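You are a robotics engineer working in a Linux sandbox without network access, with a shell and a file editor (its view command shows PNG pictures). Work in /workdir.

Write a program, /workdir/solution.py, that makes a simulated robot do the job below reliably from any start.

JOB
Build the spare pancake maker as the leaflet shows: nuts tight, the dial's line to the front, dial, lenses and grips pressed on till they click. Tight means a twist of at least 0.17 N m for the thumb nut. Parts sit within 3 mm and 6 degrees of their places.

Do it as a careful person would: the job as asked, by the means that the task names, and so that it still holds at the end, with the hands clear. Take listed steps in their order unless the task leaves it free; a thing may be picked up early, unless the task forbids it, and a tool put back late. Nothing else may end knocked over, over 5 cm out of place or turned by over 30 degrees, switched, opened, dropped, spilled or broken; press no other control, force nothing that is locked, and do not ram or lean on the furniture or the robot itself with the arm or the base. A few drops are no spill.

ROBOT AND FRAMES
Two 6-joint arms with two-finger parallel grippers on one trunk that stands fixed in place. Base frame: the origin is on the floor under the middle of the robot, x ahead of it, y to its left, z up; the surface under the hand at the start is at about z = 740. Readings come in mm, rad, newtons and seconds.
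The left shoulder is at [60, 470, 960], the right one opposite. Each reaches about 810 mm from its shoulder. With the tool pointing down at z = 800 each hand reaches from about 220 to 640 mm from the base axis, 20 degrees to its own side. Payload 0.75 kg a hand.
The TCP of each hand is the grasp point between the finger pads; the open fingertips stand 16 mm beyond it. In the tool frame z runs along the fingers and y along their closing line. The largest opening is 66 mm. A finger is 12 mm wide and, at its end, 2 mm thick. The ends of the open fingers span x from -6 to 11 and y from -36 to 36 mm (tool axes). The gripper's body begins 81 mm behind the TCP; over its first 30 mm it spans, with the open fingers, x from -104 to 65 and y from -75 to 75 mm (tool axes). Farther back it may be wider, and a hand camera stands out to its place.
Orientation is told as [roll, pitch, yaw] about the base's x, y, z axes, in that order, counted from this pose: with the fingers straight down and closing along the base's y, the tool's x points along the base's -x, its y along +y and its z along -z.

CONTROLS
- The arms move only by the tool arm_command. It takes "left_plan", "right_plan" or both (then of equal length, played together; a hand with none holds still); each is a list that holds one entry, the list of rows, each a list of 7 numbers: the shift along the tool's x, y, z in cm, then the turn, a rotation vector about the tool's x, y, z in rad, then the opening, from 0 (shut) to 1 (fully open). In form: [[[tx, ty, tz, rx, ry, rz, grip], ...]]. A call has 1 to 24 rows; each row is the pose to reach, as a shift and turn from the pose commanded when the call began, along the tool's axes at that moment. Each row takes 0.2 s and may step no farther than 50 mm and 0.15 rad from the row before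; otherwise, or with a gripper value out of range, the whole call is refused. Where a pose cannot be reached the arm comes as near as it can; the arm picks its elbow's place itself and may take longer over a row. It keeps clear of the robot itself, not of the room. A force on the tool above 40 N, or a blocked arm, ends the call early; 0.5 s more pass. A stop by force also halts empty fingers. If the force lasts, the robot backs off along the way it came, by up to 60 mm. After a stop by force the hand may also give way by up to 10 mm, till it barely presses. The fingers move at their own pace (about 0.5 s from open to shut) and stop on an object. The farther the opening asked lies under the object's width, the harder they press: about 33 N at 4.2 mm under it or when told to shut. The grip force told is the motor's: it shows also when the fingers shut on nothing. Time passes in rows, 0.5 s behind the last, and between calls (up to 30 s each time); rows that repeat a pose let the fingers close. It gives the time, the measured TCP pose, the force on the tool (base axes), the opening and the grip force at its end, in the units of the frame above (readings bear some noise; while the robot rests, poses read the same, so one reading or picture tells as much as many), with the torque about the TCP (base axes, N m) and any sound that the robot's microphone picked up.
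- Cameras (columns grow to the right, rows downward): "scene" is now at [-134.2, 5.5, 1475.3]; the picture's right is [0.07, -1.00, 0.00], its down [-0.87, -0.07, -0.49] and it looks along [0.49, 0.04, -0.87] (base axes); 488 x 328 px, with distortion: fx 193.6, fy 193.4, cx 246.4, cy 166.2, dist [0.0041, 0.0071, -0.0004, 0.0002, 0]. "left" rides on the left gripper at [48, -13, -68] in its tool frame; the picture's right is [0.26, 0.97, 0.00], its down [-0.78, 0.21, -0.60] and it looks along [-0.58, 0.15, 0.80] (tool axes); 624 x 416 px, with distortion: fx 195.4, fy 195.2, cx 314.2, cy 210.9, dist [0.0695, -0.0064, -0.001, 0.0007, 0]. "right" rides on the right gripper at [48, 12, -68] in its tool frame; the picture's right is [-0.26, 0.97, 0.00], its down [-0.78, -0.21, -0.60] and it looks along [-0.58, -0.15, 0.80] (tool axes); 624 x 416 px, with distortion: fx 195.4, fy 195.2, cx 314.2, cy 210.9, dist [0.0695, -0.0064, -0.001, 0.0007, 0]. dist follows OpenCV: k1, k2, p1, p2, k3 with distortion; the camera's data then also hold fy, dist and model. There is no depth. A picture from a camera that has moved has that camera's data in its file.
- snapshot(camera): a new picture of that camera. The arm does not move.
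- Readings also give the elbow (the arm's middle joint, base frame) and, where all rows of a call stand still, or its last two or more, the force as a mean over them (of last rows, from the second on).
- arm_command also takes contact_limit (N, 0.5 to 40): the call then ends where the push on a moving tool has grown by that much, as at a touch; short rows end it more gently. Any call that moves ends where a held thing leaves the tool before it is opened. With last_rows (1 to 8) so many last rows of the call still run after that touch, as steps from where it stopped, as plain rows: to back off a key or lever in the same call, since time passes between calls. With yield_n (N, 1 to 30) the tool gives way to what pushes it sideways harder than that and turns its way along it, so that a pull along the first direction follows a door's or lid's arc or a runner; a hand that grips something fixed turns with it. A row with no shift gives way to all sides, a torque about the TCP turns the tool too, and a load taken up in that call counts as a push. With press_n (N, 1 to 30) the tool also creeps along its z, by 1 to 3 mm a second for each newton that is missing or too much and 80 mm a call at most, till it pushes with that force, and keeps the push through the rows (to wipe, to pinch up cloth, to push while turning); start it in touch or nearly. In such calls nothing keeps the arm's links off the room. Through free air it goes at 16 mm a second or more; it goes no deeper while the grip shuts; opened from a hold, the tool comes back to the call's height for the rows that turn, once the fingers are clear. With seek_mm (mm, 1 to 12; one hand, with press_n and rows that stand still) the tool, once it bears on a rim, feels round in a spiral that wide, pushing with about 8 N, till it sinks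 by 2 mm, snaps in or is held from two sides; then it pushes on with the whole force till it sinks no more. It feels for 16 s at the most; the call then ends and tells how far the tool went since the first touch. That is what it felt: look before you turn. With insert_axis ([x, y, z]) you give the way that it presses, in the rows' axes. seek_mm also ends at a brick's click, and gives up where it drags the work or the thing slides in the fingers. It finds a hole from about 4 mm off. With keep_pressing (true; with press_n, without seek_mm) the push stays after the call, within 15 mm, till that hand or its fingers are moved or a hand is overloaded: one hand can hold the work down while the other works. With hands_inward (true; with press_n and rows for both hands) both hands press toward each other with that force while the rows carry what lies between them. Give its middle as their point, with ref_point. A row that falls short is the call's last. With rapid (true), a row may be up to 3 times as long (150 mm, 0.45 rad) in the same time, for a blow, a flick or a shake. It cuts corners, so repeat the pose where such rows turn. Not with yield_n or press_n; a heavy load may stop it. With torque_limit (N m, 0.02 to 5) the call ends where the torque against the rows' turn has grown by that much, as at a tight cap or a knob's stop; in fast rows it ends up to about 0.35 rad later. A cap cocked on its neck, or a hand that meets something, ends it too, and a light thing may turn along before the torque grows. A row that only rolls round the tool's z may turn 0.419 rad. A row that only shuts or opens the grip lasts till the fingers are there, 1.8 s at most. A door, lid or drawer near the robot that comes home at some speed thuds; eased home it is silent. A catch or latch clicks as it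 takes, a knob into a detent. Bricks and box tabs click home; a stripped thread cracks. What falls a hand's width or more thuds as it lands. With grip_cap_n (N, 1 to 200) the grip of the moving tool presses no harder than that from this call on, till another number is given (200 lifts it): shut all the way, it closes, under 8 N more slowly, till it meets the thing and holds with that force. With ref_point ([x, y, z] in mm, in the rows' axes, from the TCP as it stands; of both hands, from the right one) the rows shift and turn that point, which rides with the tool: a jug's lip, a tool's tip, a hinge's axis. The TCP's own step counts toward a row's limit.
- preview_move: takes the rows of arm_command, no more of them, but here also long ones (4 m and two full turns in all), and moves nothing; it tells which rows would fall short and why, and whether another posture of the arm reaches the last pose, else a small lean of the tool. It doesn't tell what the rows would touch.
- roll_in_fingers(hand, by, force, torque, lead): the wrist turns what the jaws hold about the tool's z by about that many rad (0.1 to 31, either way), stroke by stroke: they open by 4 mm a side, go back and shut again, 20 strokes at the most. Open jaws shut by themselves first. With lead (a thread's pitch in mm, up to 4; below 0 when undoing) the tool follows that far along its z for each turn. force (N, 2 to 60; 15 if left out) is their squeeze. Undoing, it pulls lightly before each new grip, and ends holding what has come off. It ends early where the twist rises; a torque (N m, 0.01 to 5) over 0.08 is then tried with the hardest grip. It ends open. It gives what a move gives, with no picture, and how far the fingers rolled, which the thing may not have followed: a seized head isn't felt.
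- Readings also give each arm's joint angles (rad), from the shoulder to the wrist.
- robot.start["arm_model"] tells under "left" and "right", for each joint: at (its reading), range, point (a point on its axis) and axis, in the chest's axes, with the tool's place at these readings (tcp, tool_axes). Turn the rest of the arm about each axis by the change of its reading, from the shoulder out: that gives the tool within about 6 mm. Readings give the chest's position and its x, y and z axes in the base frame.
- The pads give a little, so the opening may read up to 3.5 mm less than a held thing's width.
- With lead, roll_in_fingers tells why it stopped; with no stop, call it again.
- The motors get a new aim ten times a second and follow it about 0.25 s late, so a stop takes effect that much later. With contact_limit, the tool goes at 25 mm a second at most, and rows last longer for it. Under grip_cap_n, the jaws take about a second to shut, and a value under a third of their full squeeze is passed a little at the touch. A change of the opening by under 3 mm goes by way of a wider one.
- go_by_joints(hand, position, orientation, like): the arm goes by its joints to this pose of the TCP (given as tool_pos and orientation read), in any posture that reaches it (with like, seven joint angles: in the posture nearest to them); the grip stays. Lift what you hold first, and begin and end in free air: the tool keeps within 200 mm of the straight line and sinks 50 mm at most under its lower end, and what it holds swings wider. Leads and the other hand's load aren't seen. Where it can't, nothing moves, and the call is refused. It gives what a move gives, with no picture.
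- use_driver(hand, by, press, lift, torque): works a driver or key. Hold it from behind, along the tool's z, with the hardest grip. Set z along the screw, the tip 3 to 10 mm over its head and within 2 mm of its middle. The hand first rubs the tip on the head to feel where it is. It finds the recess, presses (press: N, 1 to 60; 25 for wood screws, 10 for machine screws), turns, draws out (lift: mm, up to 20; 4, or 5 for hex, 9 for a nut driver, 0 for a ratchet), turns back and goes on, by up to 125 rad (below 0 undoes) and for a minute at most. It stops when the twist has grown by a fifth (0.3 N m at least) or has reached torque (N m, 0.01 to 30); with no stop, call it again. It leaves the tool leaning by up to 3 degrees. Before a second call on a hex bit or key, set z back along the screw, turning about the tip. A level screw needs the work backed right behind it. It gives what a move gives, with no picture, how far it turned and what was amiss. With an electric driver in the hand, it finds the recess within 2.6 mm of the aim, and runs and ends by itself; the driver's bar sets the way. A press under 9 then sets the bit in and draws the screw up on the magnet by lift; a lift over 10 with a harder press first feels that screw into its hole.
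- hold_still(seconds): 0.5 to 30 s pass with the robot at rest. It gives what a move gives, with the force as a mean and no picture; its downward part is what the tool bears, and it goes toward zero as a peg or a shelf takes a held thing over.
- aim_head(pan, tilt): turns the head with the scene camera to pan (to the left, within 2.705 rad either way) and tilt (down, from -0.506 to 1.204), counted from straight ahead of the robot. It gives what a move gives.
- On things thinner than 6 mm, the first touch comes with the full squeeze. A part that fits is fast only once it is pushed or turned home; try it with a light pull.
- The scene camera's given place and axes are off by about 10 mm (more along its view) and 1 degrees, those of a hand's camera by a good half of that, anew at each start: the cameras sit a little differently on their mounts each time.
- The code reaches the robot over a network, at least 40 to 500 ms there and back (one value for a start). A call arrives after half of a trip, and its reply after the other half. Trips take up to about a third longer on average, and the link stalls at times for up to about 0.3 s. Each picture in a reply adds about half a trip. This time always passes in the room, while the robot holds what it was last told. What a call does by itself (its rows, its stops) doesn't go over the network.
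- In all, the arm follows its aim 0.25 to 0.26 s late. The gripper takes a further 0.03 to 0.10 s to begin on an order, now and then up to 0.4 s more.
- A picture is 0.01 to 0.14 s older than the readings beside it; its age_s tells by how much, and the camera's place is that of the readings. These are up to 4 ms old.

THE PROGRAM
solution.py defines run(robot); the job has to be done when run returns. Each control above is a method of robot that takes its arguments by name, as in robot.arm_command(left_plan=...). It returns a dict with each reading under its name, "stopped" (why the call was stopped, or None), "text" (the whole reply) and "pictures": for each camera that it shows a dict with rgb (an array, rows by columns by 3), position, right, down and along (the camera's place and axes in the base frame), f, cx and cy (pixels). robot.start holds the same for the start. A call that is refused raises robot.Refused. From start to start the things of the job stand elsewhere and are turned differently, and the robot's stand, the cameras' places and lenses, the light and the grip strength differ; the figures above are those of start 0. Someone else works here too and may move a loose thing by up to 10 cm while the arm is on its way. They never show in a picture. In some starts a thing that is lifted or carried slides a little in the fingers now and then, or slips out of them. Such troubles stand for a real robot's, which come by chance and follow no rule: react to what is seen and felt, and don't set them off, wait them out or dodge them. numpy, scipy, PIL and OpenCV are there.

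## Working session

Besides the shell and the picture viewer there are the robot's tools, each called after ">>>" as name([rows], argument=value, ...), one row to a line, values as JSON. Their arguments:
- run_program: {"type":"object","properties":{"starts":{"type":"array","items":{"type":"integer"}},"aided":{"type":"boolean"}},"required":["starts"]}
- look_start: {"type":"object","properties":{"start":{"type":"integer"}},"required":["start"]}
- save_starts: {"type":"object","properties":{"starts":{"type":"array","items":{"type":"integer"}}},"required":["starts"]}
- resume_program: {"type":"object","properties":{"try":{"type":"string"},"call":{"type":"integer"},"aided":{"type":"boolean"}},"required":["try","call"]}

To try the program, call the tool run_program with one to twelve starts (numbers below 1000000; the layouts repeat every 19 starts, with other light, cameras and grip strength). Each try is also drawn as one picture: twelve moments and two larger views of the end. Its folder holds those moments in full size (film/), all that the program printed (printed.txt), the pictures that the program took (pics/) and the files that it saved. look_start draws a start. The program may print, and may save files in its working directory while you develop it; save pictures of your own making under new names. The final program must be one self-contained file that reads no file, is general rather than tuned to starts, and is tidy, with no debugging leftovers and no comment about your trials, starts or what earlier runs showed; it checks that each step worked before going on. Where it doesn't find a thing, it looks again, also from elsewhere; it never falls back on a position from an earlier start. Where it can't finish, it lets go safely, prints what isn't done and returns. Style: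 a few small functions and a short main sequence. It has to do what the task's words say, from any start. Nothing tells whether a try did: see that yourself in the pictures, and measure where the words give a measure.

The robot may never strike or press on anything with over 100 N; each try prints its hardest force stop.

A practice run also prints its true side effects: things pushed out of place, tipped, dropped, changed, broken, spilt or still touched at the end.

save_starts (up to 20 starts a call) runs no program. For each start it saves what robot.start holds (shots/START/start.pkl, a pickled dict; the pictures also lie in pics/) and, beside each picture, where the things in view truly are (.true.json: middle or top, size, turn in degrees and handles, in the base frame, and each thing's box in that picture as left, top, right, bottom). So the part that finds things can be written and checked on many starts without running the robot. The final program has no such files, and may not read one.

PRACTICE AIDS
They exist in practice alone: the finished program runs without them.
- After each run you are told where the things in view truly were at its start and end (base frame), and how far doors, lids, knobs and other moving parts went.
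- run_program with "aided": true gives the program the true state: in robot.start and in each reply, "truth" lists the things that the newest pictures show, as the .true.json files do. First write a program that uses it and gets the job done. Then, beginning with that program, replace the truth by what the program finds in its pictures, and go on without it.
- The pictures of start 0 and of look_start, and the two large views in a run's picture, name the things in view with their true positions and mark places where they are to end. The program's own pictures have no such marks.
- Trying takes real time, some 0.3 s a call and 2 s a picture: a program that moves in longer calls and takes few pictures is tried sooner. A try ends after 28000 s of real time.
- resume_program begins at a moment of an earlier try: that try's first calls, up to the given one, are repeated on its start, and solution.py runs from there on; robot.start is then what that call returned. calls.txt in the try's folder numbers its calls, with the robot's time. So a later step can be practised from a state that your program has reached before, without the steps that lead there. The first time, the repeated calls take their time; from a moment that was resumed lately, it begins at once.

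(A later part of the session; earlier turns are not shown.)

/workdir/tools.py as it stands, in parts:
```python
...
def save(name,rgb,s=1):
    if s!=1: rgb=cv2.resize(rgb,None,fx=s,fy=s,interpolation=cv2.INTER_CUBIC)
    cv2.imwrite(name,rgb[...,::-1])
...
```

>>> run_program(starts=[114,115,116,117,118,119,120,121,122,123])

```text
start 114: the program ran to its end; ended at 1829 s after 886 calls; force stops 0; side effects: none; picture: runs/036_start114/film.png
truly, at the start (base frame, mm): pancake maker housing middle [508.0, -20.0, 769.0], turned -80.0 degrees; thermostat middle [377.0, 189.0, 760.0], turned -145.0 degrees; heat fuse middle [557.0, 316.0, 748.0], turned -18.0 degrees; control cover middle [313.0, 360.0, 758.0], turned 109.0 degrees; heat shield middle [543.0, 201.0, 752.0], turned -102.0 degrees; insulator middle [463.0, -252.0, 753.0], turned 27.0 degrees; insulator middle [383.0, -213.0, 753.0], turned 105.0 degrees; insulator middle [309.0, -55.0, 753.0], turned 167.0 degrees; heating element middle [468.0, 440.0, 764.0], turned -107.0 degrees; hot plate middle [634.0, -366.0, 755.0], turned 96.0 degrees; heat dial middle [318.0, 266.0, 748.0], turned -73.0 degrees; red lens middle [422.0, 257.0, 748.0], turned -8.0 degrees; green lens middle [303.0, 167.0, 748.0], turned -110.0 degrees; thumb nut middle [322.0, 124.0, 747.0], turned 114.0 degrees; handle grip middle [404.0, -276.0, 757.0], turned -100.0 degrees; thumb nut middle [438.0, -196.0, 747.0], turned -64.0 degrees
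truly, at the end (base frame, mm): pancake maker housing middle [363.0, 85.0, 769.0], turned -142.0 degrees; control cover middle [304.0, 159.0, 768.0], turned -142.0 degrees; hot plate middle [382.0, 59.0, 797.0], turned 38.0 degrees; heat dial middle [304.0, 159.0, 787.0], turned -142.0 degrees; red lens middle [332.0, 181.0, 786.0], turned -29.0 degrees; green lens middle [276.0, 136.0, 786.0], turned -110.0 degrees; thumb nut middle [395.0, 168.0, 794.0], turned -54.0 degrees; handle grip middle [294.0, -11.0, 804.0], turned 89.0 degrees; thumb nut middle [370.0, -47.0, 794.0], turned 43.0 degrees; handle grip middle [471.0, 130.0, 804.0], turned 171.0 degrees; element rest middle [480.0, 436.0, 750.0], turned -107.0 degrees
Setback: the grip is not where it was
The pancake maker is built.

start 115: the program ran to its end; ended at 1795 s after 918 calls; force stops 0; side effects: none; picture: runs/036_start115/film.png
truly, at the start (base frame, mm): pancake maker housing middle [513.0, 12.0, 769.0], turned -89.0 degrees; thermostat middle [275.0, -62.0, 760.0], turned -15.0 degrees; heat fuse middle [292.0, 205.0, 748.0], turned 67.0 degrees; control cover middle [387.0, 212.0, 758.0], turned -107.0 degrees; heat shield middle [546.0, 227.0, 752.0], turned -94.0 degrees; insulator middle [618.0, -175.0, 753.0], turned -34.0 degrees; insulator middle [366.0, -171.0, 753.0], turned 159.0 degrees; insulator middle [513.0, -178.0, 753.0], turned 34.0 degrees; heating element middle [455.0, 425.0, 764.0], turned -79.0 degrees; hot plate middle [476.0, -331.0, 755.0], turned 175.0 degrees; heat dial middle [414.0, 311.0, 748.0], turned -57.0 degrees; red lens middle [316.0, 146.0, 748.0], turned -79.0 degrees; green lens middle [311.0, 97.0, 748.0], turned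 -75.0 degrees; thumb nut middle [348.0, -9.0, 747.0], turned -95.0 degrees; handle grip middle [429.0, -121.0, 757.0], turned 33.0 degrees; thumb nut middle [326.0, -60.0, 747.0], turned -75.0 degrees
truly, at the end (base frame, mm): pancake maker housing middle [339.0, 104.0, 769.0], turned -137.0 degrees; control cover middle [275.0, 173.0, 768.0], turned -137.0 degrees; hot plate middle [360.0, 80.0, 797.0], turned 43.0 degrees; heat dial middle [274.0, 172.0, 787.0], turned -136.0 degrees; red lens middle [301.0, 197.0, 786.0], turned -161.0 degrees; green lens middle [249.0, 148.0, 786.0], turned 27.0 degrees; thumb nut middle [364.0, 189.0, 794.0], turned 70.0 degrees; handle grip middle [443.0, 156.0, 804.0], turned 20.0 degrees; thumb nut middle [356.0, -27.0, 794.0], turned 74.0 degrees; handle grip middle [277.0, 3.0, 804.0], turned 71.0 degrees; element rest middle [467.0, 427.0, 750.0], turned -79.0 degrees
Setback: the plate does not sit right
The pancake maker is built.

start 116: the program ran to its end; ended at 1950 s after 798 calls; force stops 0; side effects: none; picture: runs/036_start116/film.png
truly, at the start (base frame, mm): pancake maker housing middle [503.0, 19.0, 769.0], turned -98.0 degrees; thermostat middle [404.0, 236.0, 760.0], turned -22.0 degrees; heat fuse middle [400.0, 177.0, 748.0], turned 134.0 degrees; control cover middle [309.0, 294.0, 758.0], turned 56.0 degrees; heat shield middle [592.0, 241.0, 752.0], turned -83.0 degrees; insulator middle [354.0, -149.0, 753.0], turned 91.0 degrees; insulator middle [395.0, -252.0, 753.0], turned 145.0 degrees; insulator middle [409.0, -375.0, 753.0], turned 117.0 degrees; heating element middle [496.0, 428.0, 764.0], turned -64.0 degrees; hot plate middle [557.0, -281.0,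 755.0], turned -92.0 degrees; heat dial middle [287.0, 205.0, 748.0], turned -91.0 degrees; red lens middle [334.0, 147.0, 748.0], turned -116.0 degrees; green lens middle [274.0, 105.0, 748.0], turned -97.0 degrees; thumb nut middle [314.0, -2.0, 747.0], turned -62.0 degrees; handle grip middle [422.0, -133.0, 757.0], turned -59.0 degrees; thumb nut middle [335.0, -96.0, 747.0], turned 179.0 degrees
truly, at the end (base frame, mm): pancake maker housing middle [324.0, 76.0, 769.0], turned -148.0 degrees; control cover middle [275.0, 156.0, 768.0], turned -148.0 degrees; hot plate middle [342.0, 49.0, 797.0], turned -148.0 degrees; heat dial middle [274.0, 155.0, 787.0], turned -148.0 degrees; red lens middle [305.0, 175.0, 786.0], turned 151.0 degrees; green lens middle [244.0, 137.0, 786.0], turned 20.0 degrees; thumb nut middle [317.0, -56.0, 794.0], turned 121.0 degrees; handle grip middle [438.0, 109.0, 804.0], turned 58.0 degrees; thumb nut middle [366.0, 154.0, 794.0], turned 172.0 degrees; handle grip middle [245.0, -10.0, 804.0], turned 9.0 degrees; element rest middle [507.0, 433.0, 750.0], turned -64.0 degrees
The pancake maker is built.

start 117: the program ran to its end; ended at 1777 s after 886 calls; force stops 0; side effects: none; picture: runs/036_start117/film.png
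truly, at the start (base frame, mm): pancake maker housing middle [450.0, 71.0, 769.0], turned -178.0 degrees; thermostat middle [318.0, 449.0, 760.0], turned 3.0 degrees; heat fuse middle [385.0, 524.0, 748.0], turned -2.0 degrees; control cover middle [296.0, 353.0, 758.0], turned -107.0 degrees; heat shield middle [576.0, 321.0, 752.0], turned 31.0 degrees; insulator middle [336.0, -265.0, 753.0], turned 81.0 degrees; insulator middle [388.0, -104.0, 753.0], turned -76.0 degrees; insulator middle [315.0, -201.0, 753.0], turned -78.0 degrees; heating element middle [492.0, 533.0, 764.0], turned -86.0 degrees; hot plate middle [532.0, -282.0, 755.0], turned -166.0 degrees; heat dial middle [441.0, 252.0, 748.0], turned -154.0 degrees; red lens middle [279.0, 241.0, 748.0], turned -116.0 degrees; green lens middle [355.0, 247.0, 748.0], turned -140.0 degrees; thumb nut middle [284.0, 107.0, 747.0], turned -56.0 degrees; handle grip middle [297.0, -62.0, 757.0], turned -1.0 degrees; thumb nut middle [315.0, 30.0, 747.0], turned -72.0 degrees
truly, at the end (base frame, mm): pancake maker housing middle [340.0, 84.0, 769.0], turned -148.0 degrees; control cover middle [291.0, 165.0, 768.0], turned -148.0 degrees; hot plate middle [357.0, 57.0, 797.0], turned -149.0 degrees; heat dial middle [291.0, 164.0, 787.0], turned -148.0 degrees; red lens middle [322.0, 184.0, 786.0], turned -78.0 degrees; thumb nut middle [332.0, -48.0, 794.0], turned 136.0 degrees; handle grip middle [454.0, 116.0, 804.0], turned 8.0 degrees; thumb nut middle [382.0, 162.0, 794.0], turned -44.0 degrees; handle grip middle [261.0, -2.0, 804.0], turned -43.0 degrees; element rest middle [504.0, 533.0, 750.0], turned -86.0 degrees
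Setback: the insulator is not where it was
Setback: the plate is not where it was
Setback: the plate does not sit right
The pancake maker is built.

start 118: the program ran to its end; ended at 1578 s after 796 calls; force stops 0; side effects: none; picture: runs/036_start118/film.png
truly, at the start (base frame, mm): pancake maker housing middle [506.0, 0.0, 769.0], turned -89.0 degrees; thermostat middle [313.0, 182.0, 760.0], turned -106.0 degrees; heat fuse middle [410.0, 336.0, 748.0], turned -61.0 degrees; control cover middle [306.0, 276.0, 758.0], turned 99.0 degrees; heat shield middle [497.0, 219.0, 752.0], turned -173.0 degrees; insulator middle [358.0, -373.0, 753.0], turned -24.0 degrees; insulator middle [382.0, -186.0, 753.0], turned -178.0 degrees; insulator middle [363.0, -258.0, 753.0], turned 74.0 degrees; heating element middle [537.0, 413.0, 764.0], turned -110.0 degrees; hot plate middle [529.0, -264.0, 755.0], turned -84.0 degrees; heat dial middle [381.0, 289.0, 748.0], turned 71.0 degrees; red lens middle [274.0, 128.0, 748.0], turned -60.0 degrees; green lens middle [346.0, -56.0, 748.0], turned -108.0 degrees; thumb nut middle [297.0, -50.0, 747.0], turned -109.0 degrees; handle grip middle [302.0, -172.0, 757.0], turned 172.0 degrees; thumb nut middle [294.0, -100.0, 747.0], turned -35.0 degrees
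truly, at the end (base frame, mm): pancake maker housing middle [357.0, 98.0, 769.0], turned -158.0 degrees; control cover middle [322.0, 186.0, 768.0], turned -158.0 degrees; hot plate middle [369.0, 68.0, 797.0], turned -159.0 degrees; heat dial middle [321.0, 185.0, 787.0], turned -158.0 degrees; red lens middle [356.0, 200.0, 786.0], turned 148.0 degrees; green lens middle [289.0, 173.0, 786.0], turned 125.0 degrees; thumb nut middle [326.0, -31.0, 794.0], turned 112.0 degrees; handle grip middle [474.0, 110.0, 804.0], turned 167.0 degrees; thumb nut middle [411.0, 168.0, 794.0], turned -89.0 degrees; handle grip middle [263.0, 27.0, 804.0], turned 75.0 degrees; element rest middle [549.0, 409.0, 750.0], turned -110.0 degrees
The pancake maker is built.

start 119: the program ran to its end; ended at 1907 s after 929 calls; force stops 0; side effects: none; picture: runs/036_start119/film.png
truly, at the start (base frame, mm): pancake maker housing middle [561.0, 49.0, 769.0], turned -98.0 degrees; thermostat middle [421.0, 249.0, 760.0], turned 152.0 degrees; heat fuse middle [364.0, 184.0, 748.0], turned -135.0 degrees; control cover middle [349.0, 392.0, 758.0], turned 123.0 degrees; heat shield middle [564.0, 269.0, 752.0], turned -83.0 degrees; insulator middle [358.0, -337.0, 753.0], turned 91.0 degrees; insulator middle [362.0, -261.0, 753.0], turned -5.0 degrees; insulator middle [437.0, -179.0, 753.0], turned -103.0 degrees; heating element middle [647.0, 446.0, 764.0], turned -88.0 degrees; hot plate middle [581.0, -228.0, 755.0], turned -92.0 degrees; heat dial middle [436.0, 399.0, 748.0], turned -139.0 degrees; red lens middle [320.0, 149.0, 748.0], turned -71.0 degrees; green lens middle [392.0, 109.0, 748.0], turned -69.0 degrees; thumb nut middle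 [344.0, 55.0, 747.0], turned 145.0 degrees; handle grip middle [340.0, -127.0, 757.0], turned -111.0 degrees; thumb nut middle [358.0, -26.0, 747.0], turned 23.0 degrees
truly, at the end (base frame, mm): pancake maker housing middle [357.0, 132.0, 769.0], turned -157.0 degrees; control cover middle [322.0, 219.0, 768.0], turned -157.0 degrees; hot plate middle [370.0, 103.0, 797.0], turned -158.0 degrees; heat dial middle [321.0, 219.0, 787.0], turned -158.0 degrees; red lens middle [355.0, 233.0, 786.0], turned 178.0 degrees; green lens middle [288.0, 205.0, 786.0], turned 88.0 degrees; thumb nut middle [411.0, 203.0, 794.0], turned -144.0 degrees; handle grip middle [265.0, 60.0, 804.0], turned 11.0 degrees; thumb nut middle [328.0, 3.0, 794.0], turned 77.0 degrees; handle grip middle [474.0, 146.0, 804.0], turned -164.0 degrees; element rest middle [659.0, 446.0, 750.0], turned -88.0 degrees
Setback: the nut is not where it was
Setback: the plate does not sit right
The pancake maker is built.

start 120: the program ran to its end; ended at 1874 s after 881 calls; force stops 0; side effects: none; picture: runs/036_start120/film.png
truly, at the start (base frame, mm): pancake maker housing middle [520.0, 1.0, 769.0], turned -90.0 degrees; thermostat middle [479.0, 375.0, 760.0], turned 79.0 degrees; heat fuse middle [382.0, 276.0, 748.0], turned 9.0 degrees; control cover middle [369.0, 369.0, 758.0], turned 88.0 degrees; heat shield middle [673.0, 232.0, 752.0], turned 92.0 degrees; insulator middle [370.0, -345.0, 753.0], turned -172.0 degrees; insulator middle [484.0, -132.0, 753.0], turned -98.0 degrees; insulator middle [322.0, -73.0, 753.0], turned 145.0 degrees; heating element middle [602.0, 432.0, 764.0], turned -81.0 degrees; hot plate middle [551.0, -325.0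, 755.0], turned 108.0 degrees; heat dial middle [404.0, 137.0, 748.0], turned -110.0 degrees; red lens middle [429.0, 244.0, 748.0], turned 43.0 degrees; green lens middle [471.0, 122.0, 748.0], turned -100.0 degrees; thumb nut middle [328.0, 40.0, 747.0], turned -106.0 degrees; handle grip middle [393.0, -133.0, 757.0], turned -89.0 degrees; thumb nut middle [324.0, -11.0, 747.0], turned -101.0 degrees
truly, at the end (base frame, mm): pancake maker housing middle [365.0, 110.0, 769.0], turned -143.0 degrees; control cover middle [308.0, 186.0, 768.0], turned -143.0 degrees; hot plate middle [384.0, 84.0, 797.0], turned 37.0 degrees; heat dial middle [308.0, 185.0, 787.0], turned -142.0 degrees; red lens middle [337.0, 208.0, 786.0], turned -79.0 degrees; thumb nut middle [370.0, -22.0, 794.0], turned -105.0 degrees; handle grip middle [294.0, 16.0, 804.0], turned 44.0 degrees; thumb nut middle [399.0, 192.0, 794.0], turned 53.0 degrees; handle grip middle [474.0, 153.0, 804.0], turned -165.0 degrees; element rest middle [614.0, 434.0, 750.0], turned -81.0 degrees
Setback: the plate does not sit right
The pancake maker is built.

start 121: the program ran to its end; ended at 1977 s after 913 calls; force stops 0; side effects: none; picture: runs/036_start121/film.png
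truly, at the start (base frame, mm): pancake maker housing middle [500.0, -20.0, 769.0], turned -94.0 degrees; thermostat middle [383.0, 242.0, 760.0], turned 162.0 degrees; heat fuse middle [366.0, 116.0, 748.0], turned -175.0 degrees; control cover middle [310.0, 353.0, 758.0], turned -93.0 degrees; heat shield middle [581.0, 225.0, 752.0], turned 64.0 degrees; insulator middle [321.0, -283.0, 753.0], turned 85.0 degrees; insulator middle [633.0, -172.0, 753.0], turned 162.0 degrees; insulator middle [378.0, -396.0, 753.0], turned 148.0 degrees; heating element middle [500.0, 413.0, 764.0], turned -93.0 degrees; hot plate middle [557.0, -320.0, 755.0], turned 5.0 degrees; heat dial middle [307.0, 206.0, 748.0], turned 135.0 degrees; red lens middle [272.0, 137.0, 748.0], turned 113.0 degrees; green lens middle [393.0, 175.0, 748.0], turned 4.0 degrees; thumb nut middle [331.0, 27.0, 747.0], turned -71.0 degrees; handle grip middle [272.0, -89.0, 757.0], turned -96.0 degrees; thumb nut middle [294.0, -38.0, 747.0], turned 64.0 degrees
truly, at the end (base frame, mm): pancake maker housing middle [326.0, 62.0, 769.0], turned -137.0 degrees; control cover middle [261.0, 132.0, 768.0], turned -137.0 degrees; hot plate middle [347.0, 39.0, 797.0], turned 43.0 degrees; heat dial middle [261.0, 131.0, 787.0], turned -135.0 degrees; red lens middle [288.0, 156.0, 786.0], turned -42.0 degrees; green lens middle [235.0, 107.0, 786.0], turned 91.0 degrees; thumb nut middle [351.0, 147.0, 794.0], turned 81.0 degrees; handle grip middle [430.0, 116.0, 804.0], turned -125.0 degrees; thumb nut middle [344.0, -69.0, 794.0], turned 125.0 degrees; handle grip middle [265.0, -38.0, 804.0], turned -127.0 degrees; element rest middle [512.0, 413.0, 750.0], turned -93.0 degrees
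Setback: the shield has slipped
Setback: an arm halted: stopped in row 1 (left hand): the held thing left the tool; the commanded pose is now the measured one
Setback: the nut has slipped
Setback: an arm halted: stopped in row 1 (right hand): the held thing left the tool; the commanded pose is now the measured one
The pancake maker is built.

start 122: the program ran to its end; ended at 2468 s after 1197 calls; force stops 0; side effects: none; picture: runs/036_start122/film.png
truly, at the start (base frame, mm): pancake maker housing middle [524.0, 13.0, 769.0], turned -2.0 degrees; thermostat middle [376.0, 401.0, 760.0], turned -68.0 degrees; heat fuse middle [451.0, 521.0, 748.0], turned -89.0 degrees; control cover middle [312.0, 268.0, 758.0], turned -81.0 degrees; heat shield middle [517.0, 238.0, 752.0], turned -89.0 degrees; insulator middle [335.0, -341.0, 753.0], turned -84.0 degrees; insulator middle [268.0, 10.0, 753.0], turned -67.0 degrees; insulator middle [377.0, -183.0, 753.0], turned -151.0 degrees; heating element middle [550.0, 389.0, 764.0], turned -90.0 degrees; hot plate middle [535.0, -292.0, 755.0], turned -98.0 degrees; heat dial middle [404.0, 218.0, 748.0], turned -10.0 degrees; red lens middle [312.0, 140.0, 748.0], turned 71.0 degrees; green lens middle [297.0, 69.0, 748.0], turned 37.0 degrees; thumb nut middle [383.0, -4.0, 747.0], turned -69.0 degrees; handle grip middle [375.0, -72.0, 757.0], turned 92.0 degrees; thumb nut middle [332.0, -49.0, 747.0], turned 7.0 degrees
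truly, at the end (base frame, mm): pancake maker housing middle [415.0, 137.0, 769.0], turned 25.0 degrees; control cover middle [455.0, 52.0, 768.0], turned 25.0 degrees; hot plate middle [402.0, 167.0, 797.0], turned -155.0 degrees; heat dial middle [455.0, 53.0, 787.0], turned 26.0 degrees; red lens middle [422.0, 37.0, 786.0], turned -166.0 degrees; green lens middle [487.0, 68.0, 786.0], turned -117.0 degrees; thumb nut middle [439.0, 268.0, 794.0], turned -79.0 degrees; handle grip middle [299.0, 119.0, 804.0], turned 63.0 degrees; thumb nut middle [365.0, 65.0, 794.0], turned 96.0 degrees; handle grip middle [504.0, 215.0, 804.0], turned 9.0 degrees; element rest middle [563.0, 389.0, 750.0], turned -90.0 degrees
Setback: an arm halted: stopped in row 9 (left hand): the held thing left the tool; the commanded pose is now the measured one
Setback: an arm halted: stopped in row 10 (left hand): the held thing left the tool; the commanded pose is now the measured one
Setback: the nut (on its side) is not where it was
The pancake maker is built.

start 123: the program ran to its end; ended at 1728 s after 857 calls; force stops 0; side effects: none; picture: runs/036_start123/film.png
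truly, at the start (base frame, mm): pancake maker housing middle [541.0, 62.0, 769.0], turned -89.0 degrees; thermostat middle [314.0, 139.0, 760.0], turned -41.0 degrees; heat fuse middle [332.0, 280.0, 748.0], turned 167.0 degrees; control cover middle [391.0, 358.0, 758.0], turned 90.0 degrees; heat shield middle [565.0, 289.0, 752.0], turned 88.0 degrees; insulator middle [316.0, -271.0, 753.0], turned -126.0 degrees; insulator middle [368.0, -57.0, 753.0], turned -118.0 degrees; insulator middle [387.0, -279.0, 753.0], turned -166.0 degrees; heating element middle [626.0, 457.0, 764.0], turned -80.0 degrees; hot plate middle [555.0, -226.0, 755.0], turned -98.0 degrees; heat dial middle [460.0, 228.0, 748.0], turned -94.0 degrees; red lens middle [465.0, 185.0, 748.0], turned -101.0 degrees; green lens middle [379.0, 109.0, 748.0], turned -95.0 degrees; thumb nut middle [340.0, 56.0, 747.0], turned -176.0 degrees; handle grip middle [336.0, -112.0, 757.0], turned -95.0 degrees; thumb nut middle [362.0, 7.0, 747.0], turned -90.0 degrees
truly, at the end (base frame, mm): pancake maker housing middle [357.0, 164.0, 769.0], turned -140.0 degrees; control cover middle [297.0, 237.0, 768.0], turned -140.0 degrees; hot plate middle [378.0, 139.0, 797.0], turned -140.0 degrees; heat dial middle [297.0, 237.0, 787.0], turned -140.0 degrees; red lens middle [324.0, 260.0, 786.0], turned 168.0 degrees; green lens middle [269.0, 214.0, 786.0], turned -72.0 degrees; thumb nut middle [387.0, 248.0, 794.0], turned -61.0 degrees; handle grip middle [464.0, 212.0, 804.0], turned -40.0 degrees; thumb nut middle [368.0, 32.0, 794.0], turned 127.0 degrees; handle grip middle [292.0, 66.0, 804.0], turned 124.0 degrees; element rest middle [639.0, 459.0, 750.0], turned -80.0 degrees
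The pancake maker is built.
```

```bash
cd /workdir; cat v/p1.txt v/p2.txt | cut -c1-170; cat v/ups.txt | cut -c1-150; ls runs/036_start117 runs/036_start117/film; cat > t72.py <<'EOF'
import numpy as np
E={114:((363,85,-142),(304,159,-142),(382,59,38),(304,159,-142),(332,181),(276,136),[(395,168),(370,-47)],[(294,-11),(471,130)]),
115:((339,104,-137),(275,173,-137),(360,80,43),(274,172,-136),(301,197),(249,148),[(364,189),(356,-27)],[(443,156),(277,3)]),
116:((324,76,-148),(275,156,-148),(342,49,-148),(274,155,-148),(305,175),(244,137),[(317,-56),(366,154)],[(438,109),(245,-10)]),
117:((340,84,-148),(291,165,-148),(357,57,-149),(291,164,-148),(322,184),None,[(332,-48),(382,162)],[(454,116),(261,-2)]),
118:((357,98,-158),(322,186,-158),(369,68,-159),(321,185,-158),(356,200),(289,173),[(326,-31),(411,168)],[(474,110),(263,27)]),
119:((357,132,-157),(322,219,-157),(370,103,-158),(321,219,-158),(355,233),(288,205),[(411,203),(328,3)],[(265,60),(474,146)]),
120:((365,110,-143),(308,186,-143),(384,84,37),(308,185,-142),(337,208),None,[(370,-22),(399,192)],[(294,16),(474,153)]),
121:((326,62,-137),(261,132,-137),(347,39,43),(261,131,-135),(288,156),(235,107),[(351,147),(344,-69)],[(430,116),(265,-38)]),
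122:((415,137,25),(455,52,25),(402,167,-155),(455,53,26),(422,37),(487,68),[(439,268),(365,65)],[(299,119),(504,215)]),
123:((357,164,-140),(297,237,-140),(378,139,-140),(297,237,-140),(324,260),(269,214),[(387,248),(368,32)],[(464,212),(292,66)])}
for n,(H,c,p,d,r,g,N,G) in E.items():
    rel=lambda q:(complex(*q[:2])-complex(*H[:2]))*np.exp(-1j*np.radians(H[2]))-32j
    off=lambda q,*w:min(abs(rel(q)-x) for x in w)
    o=[off(c,-126j),off(p,0),off(d,-126j),off(r,-36-126j),off(g,36-126j) if g else 0,*[off(q,76.4+76.4j,-76.4-76.4j) for q in N],*[off(q,113.4,-113.4) for q in G]]
    print(n,'max offset %.1f'%max(o),'turns',[(x[2]-H[2]+90)%180-90 for x in (c,p)],'dial',(d[2]-H[2]+180)%360-180)
EOF
python t72.py
```

```text
7 ok fu4 th5 co3 gr5 re4 di3 Rnu3 Rnu3 DHO19 sh3 in3 in5 in7 el3 DHO4 Rnu4 Rgr4 DPL19 pl5 nu1 S1 nu2 S1 gr3 gr1 36s
6 ok fu5 th5 co3 gr6 re3 di3 Rnu3 Rnu4 DHO15 sh6 in4 in5 in5 el3 Rgr9 Rnu4 Rgr4 DPL18 pl5 nu1 S1 nu2 S1 gr7 gr1 33s
8 ok Rfu10 fu6 Rth9 th6 Rre7 Rgr9 Rco12 co4 Rin5 Rdi4 Rnu4 Rgr3 DHO14 gr6 re4 di2 sh2 in2 in4 Rnu5 Rin8 in2 el3 Rnu4 Rgr4 Rnu5 Rgr9 DPL11 pl2 nu1 S1 Rnu4 nu2 S1 gr2 gr7 1
9 ok fu4 th4 co2 gr4 re3 di2 Rnu3 Rnu4 DHO15 sh2 in5 Rin7 in5 in7 el4 Rgr8 Rnu4 DPL14 pl4 nu1 S1 nu2 S1 gr1 gr2 258s
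10 ok fu4 th3 co3 gr3 re3 di2 sh4 Rnu3 DHO15 in3 in4 in6 el3 Rgr3 Rgr3 DPL28 Rnu3 DHO4 Rnu4 Rgr3 DPL6 pl2 nu1 S1 nu2 S1 gr1 gr2 131s
11 ok Rth5 Rfu6 Rre5 Rgr6 Rnu5 DHO21 fu5 th3 co3 gr3 re3 di2 sh4 in2 in7 Rin4 in2 el5 Rnu3 DPL11 pl3 nu1 S1 nu2 S1 gr2 Rgr4 gr1 63s
12 ok fu4 th4 co3 gr3 re3 di2 sh3 Rin4 Rnu3 DHO12 in2 in5 in7 el3 Rgr9 DPL7 pl2 nu1 S1 nu2 S1 gr4 gr2 45s
13 ok fu4 th4 co3 gr4 re3 di3 Rnu4 DHO22 sh2 in3 in5 in3 el3 DHO6 Rgr4 Rgr4 DPL23 pl7 nu1 S1 nu1 S1 gr2 gr2 42s
14 ok Rth5 Rgr4 Rnu4 Rnu4 DHO34 fu4 th3 co2 gr3 re2 di2 sh4 in2 in4 in2 el4 Rnu3 DHO8 DPL30 DHO7 pl8 nu1 S1 nu2 S1 Rgr4^ gr1 gr2 46s
15 ok fu6 th4 co3 gr4 re3 di2 Rnu3 DHO15 sh2 in5 Rin6 in4 Rin6 in4 el3 Rgr7 Rnu4 DPL14 pl4 nu1 S1 nu1 S1 gr1 gr3 163s
16 ok fu4 th4 co3 Rin5 Rre4 Rgr5 DHO15 gr3 re3 di2 sh3 in2 in8 Rnu5 Rin8 in2 el4 Rnu12 Rgr6 Rgr5 DPL14 pl4 nu1 S1 nu3 S1 gr1 gr3 215s
17 ok fu4 th4 co3 gr3 re3 di2 Rnu4 DHO14 sh2 in3 Rin6 in4 Rin6 in4 el3 Rgr8 Rnu4 DPL13 pl4 nu1 S1 nu2 S1 gr1 gr3 100s
18 ok fu4 th4 co3 gr5 re4 di3 Rnu4 DHO14 sh3 in3 Rin5 in3 in5 el3 Rgr3 Rnu4 Rgr3 DPL15 pl2 nu2 S1 nu2 S1 gr1 gr2 86s

fuse score [0.8 0.9] margin [109.01 166.34 199.6 ] side
thermostat score [0.5  0.78] margin [202.37 275.42 366.97] side
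green lens score [0.7  0.81] margin [ 8.89 15.92 23.41] down
red lens score [0.8  0.84] margin [-7.57 -2.02  4.04] down
dial score [0.56 0.83] margin [171.94 186.93 225.47] down
grip score [0.49 0.81] margin [ 97.63 151.62 259.5 ] side
nut score [0.4  0.79] margin [-5.41 11.06 59.42] aslant
insulator score [0.58 0.79] margin [214.85 249.76 312.04] side
runs/036_start117:
calls.txt
film
film.png
pics
printed.txt
solution.py

runs/036_start117/film:
00_0s.png
01_71s.png
02_132s.png
03_196s.png
04_271s.png
05_420s.png
06_584s.png
07_901s.png
08_1054s.png
09_1235s.png
10_1521s.png
11_1777s.png
114 max offset 1.5 turns [0, 0] dial 0
115 max offset 2.1 turns [0, 0] dial 1
116 max offset 1.2 turns [0, 0] dial 0
117 max offset 1.8 turns [0, -1] dial 0
118 max offset 1.6 turns [0, -1] dial 0
119 max offset 1.8 turns [0, -1] dial -1
120 max offset 1.3 turns [0, 0] dial 1
121 max offset 1.5 turns [0, 0] dial 2
122 max offset 1.2 turns [0, 0] dial 1
123 max offset 1.4 turns [0, 0] dial 0
```

View /workdir/runs/036_start117/film.png

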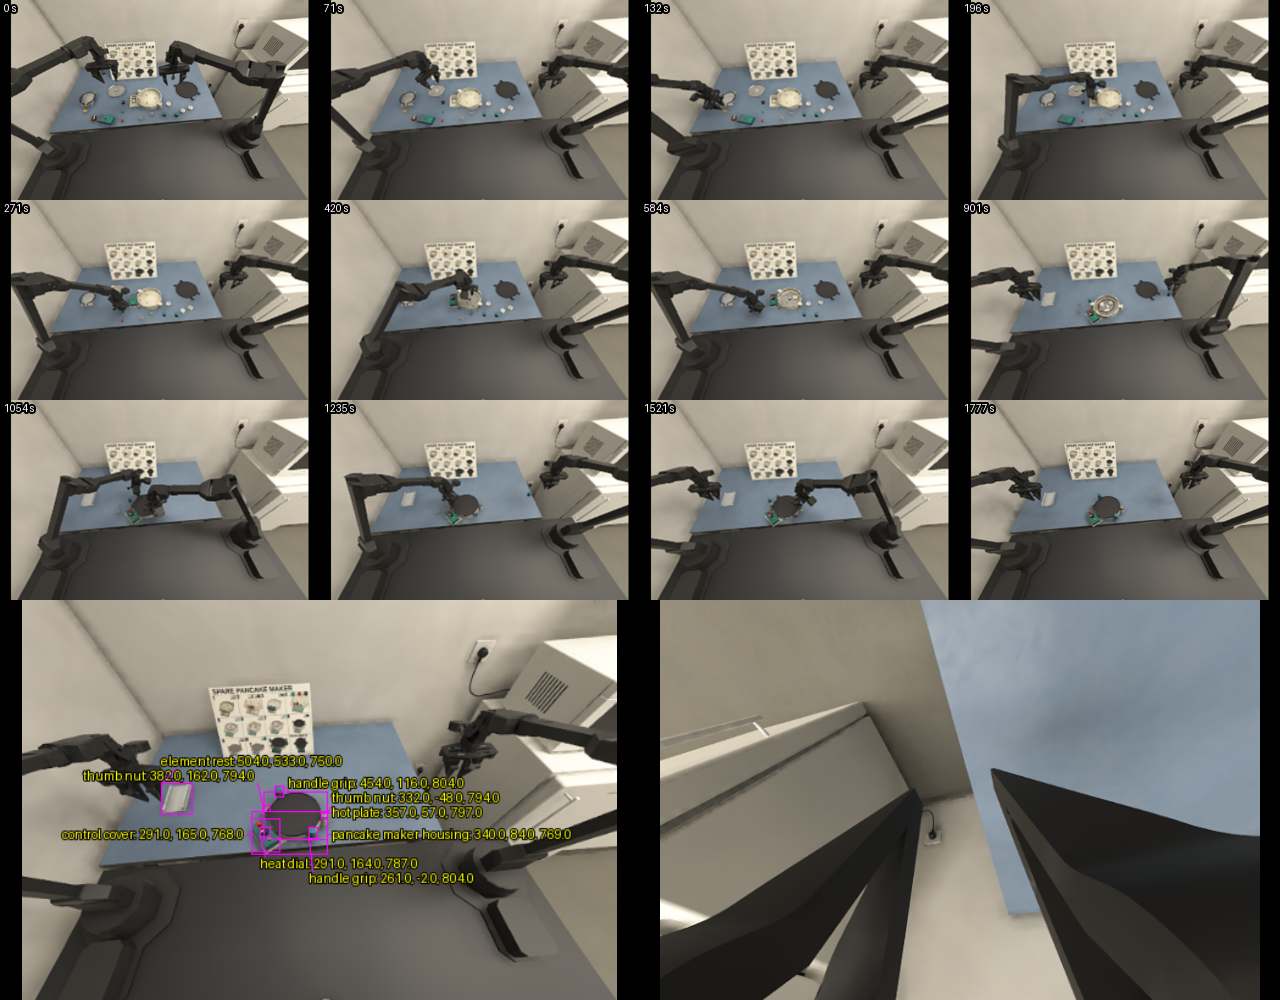

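View /workdir/runs/036_start120/film.png

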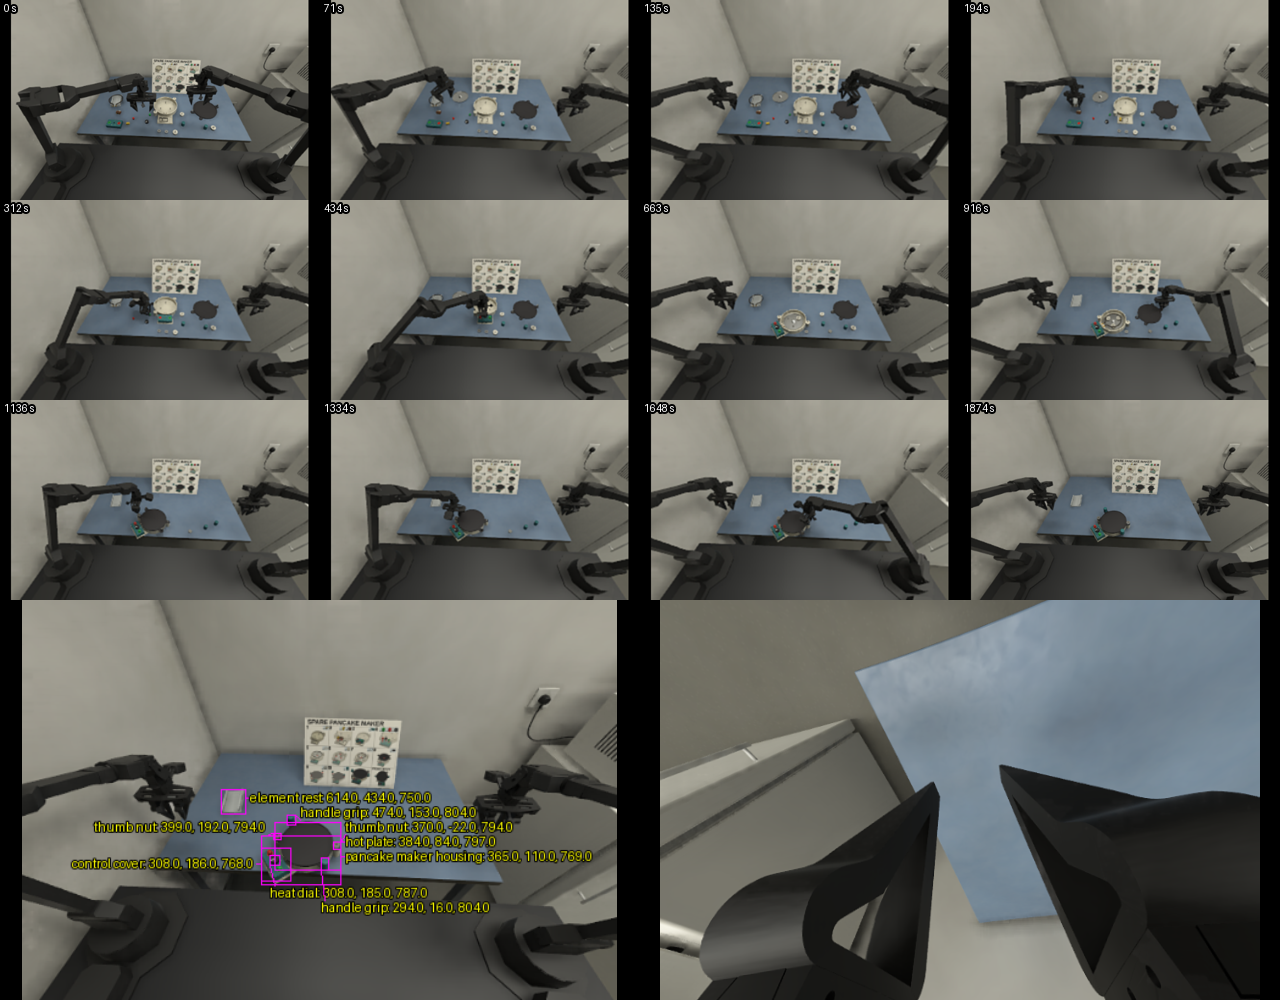

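```bash
cd /workdir; cmp solution.py clean15.py && echo same; ls runs | grep 036; ls runs/036_start117; ls runs/036_start117/pics | tail -12; ls runs/036_start120/pics | tail -12; tail -30 runs/036_start117/printed.txt
```

```text
same
036_start114
036_start115
036_start116
036_start117
036_start118
036_start119
036_start120
036_start121
036_start122
036_start123
calls.txt
film
film.png
pics
printed.txt
solution.py
905_left.json
905_left.png
917_right.json
917_right.png
919_right.json
919_right.png
924_right.json
924_right.png
928_right.json
928_right.png
930_right.json
930_right.png
897_left.json
897_left.png
912_right.json
912_right.png
914_right.json
914_right.png
920_right.json
920_right.png
924_right.json
924_right.png
927_right.json
927_right.png
Setback: the insulator is not where it was
Setback: the plate is not where it was
Setback: the plate does not sit right
The pancake maker is built.
```

```bash
cd /workdir; ls runs/036_start117/film runs/036_start120/film; python3 -c "
from PIL import Image
import glob
ims=[]
for s,ns in ((117,['919_right','924_right','930_right']),(120,['914_right','920_right','927_right'])):
    ims.append([Image.open(f'runs/036_start{s}/pics/{n}.png').convert('RGB') for n in ns])
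W,H=ims[0][0].size
o=Image.new('RGB',(3*W,2*H))
for r,row in enumerate(ims):
    for c,i in enumerate(row): o.paste(i,(c*W,r*H))
o.save('/tmp/lens_check.png')
"
```

```text
runs/036_start117/film:
00_0s.png
01_71s.png
02_132s.png
03_196s.png
04_271s.png
05_420s.png
06_584s.png
07_901s.png
08_1054s.png
09_1235s.png
10_1521s.png
11_1777s.png

runs/036_start120/film:
00_0s.png
01_71s.png
02_135s.png
03_194s.png
04_312s.png
05_434s.png
06_663s.png
07_916s.png
08_1136s.png
09_1334s.png
10_1648s.png
11_1874s.png
```

View /tmp/lens_check.png

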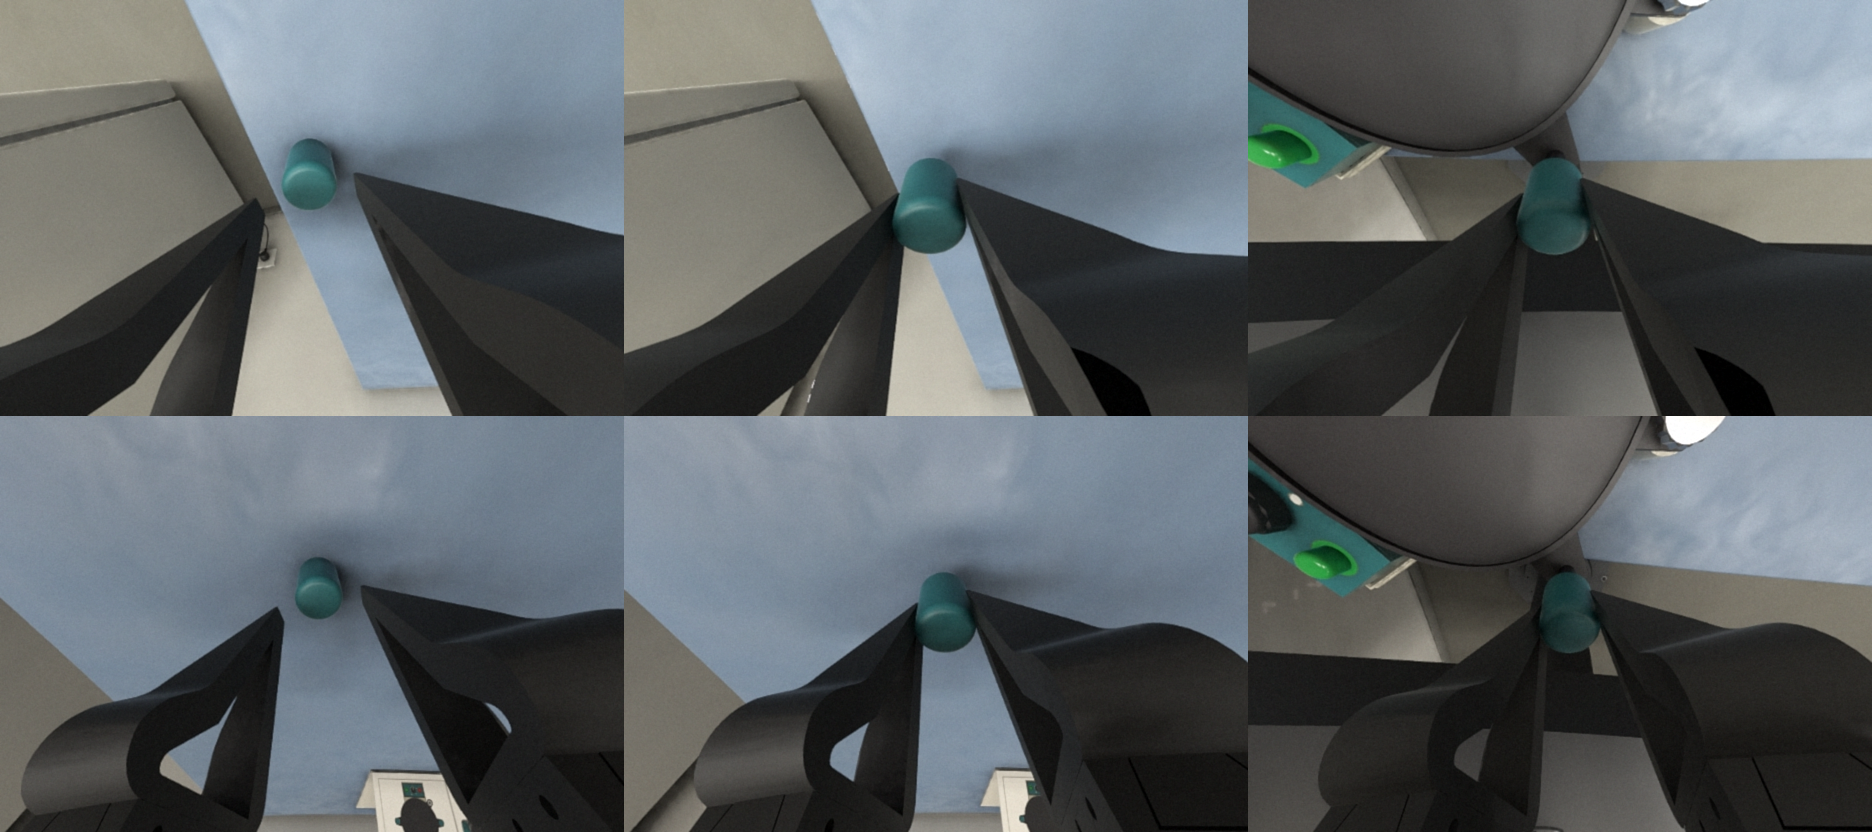

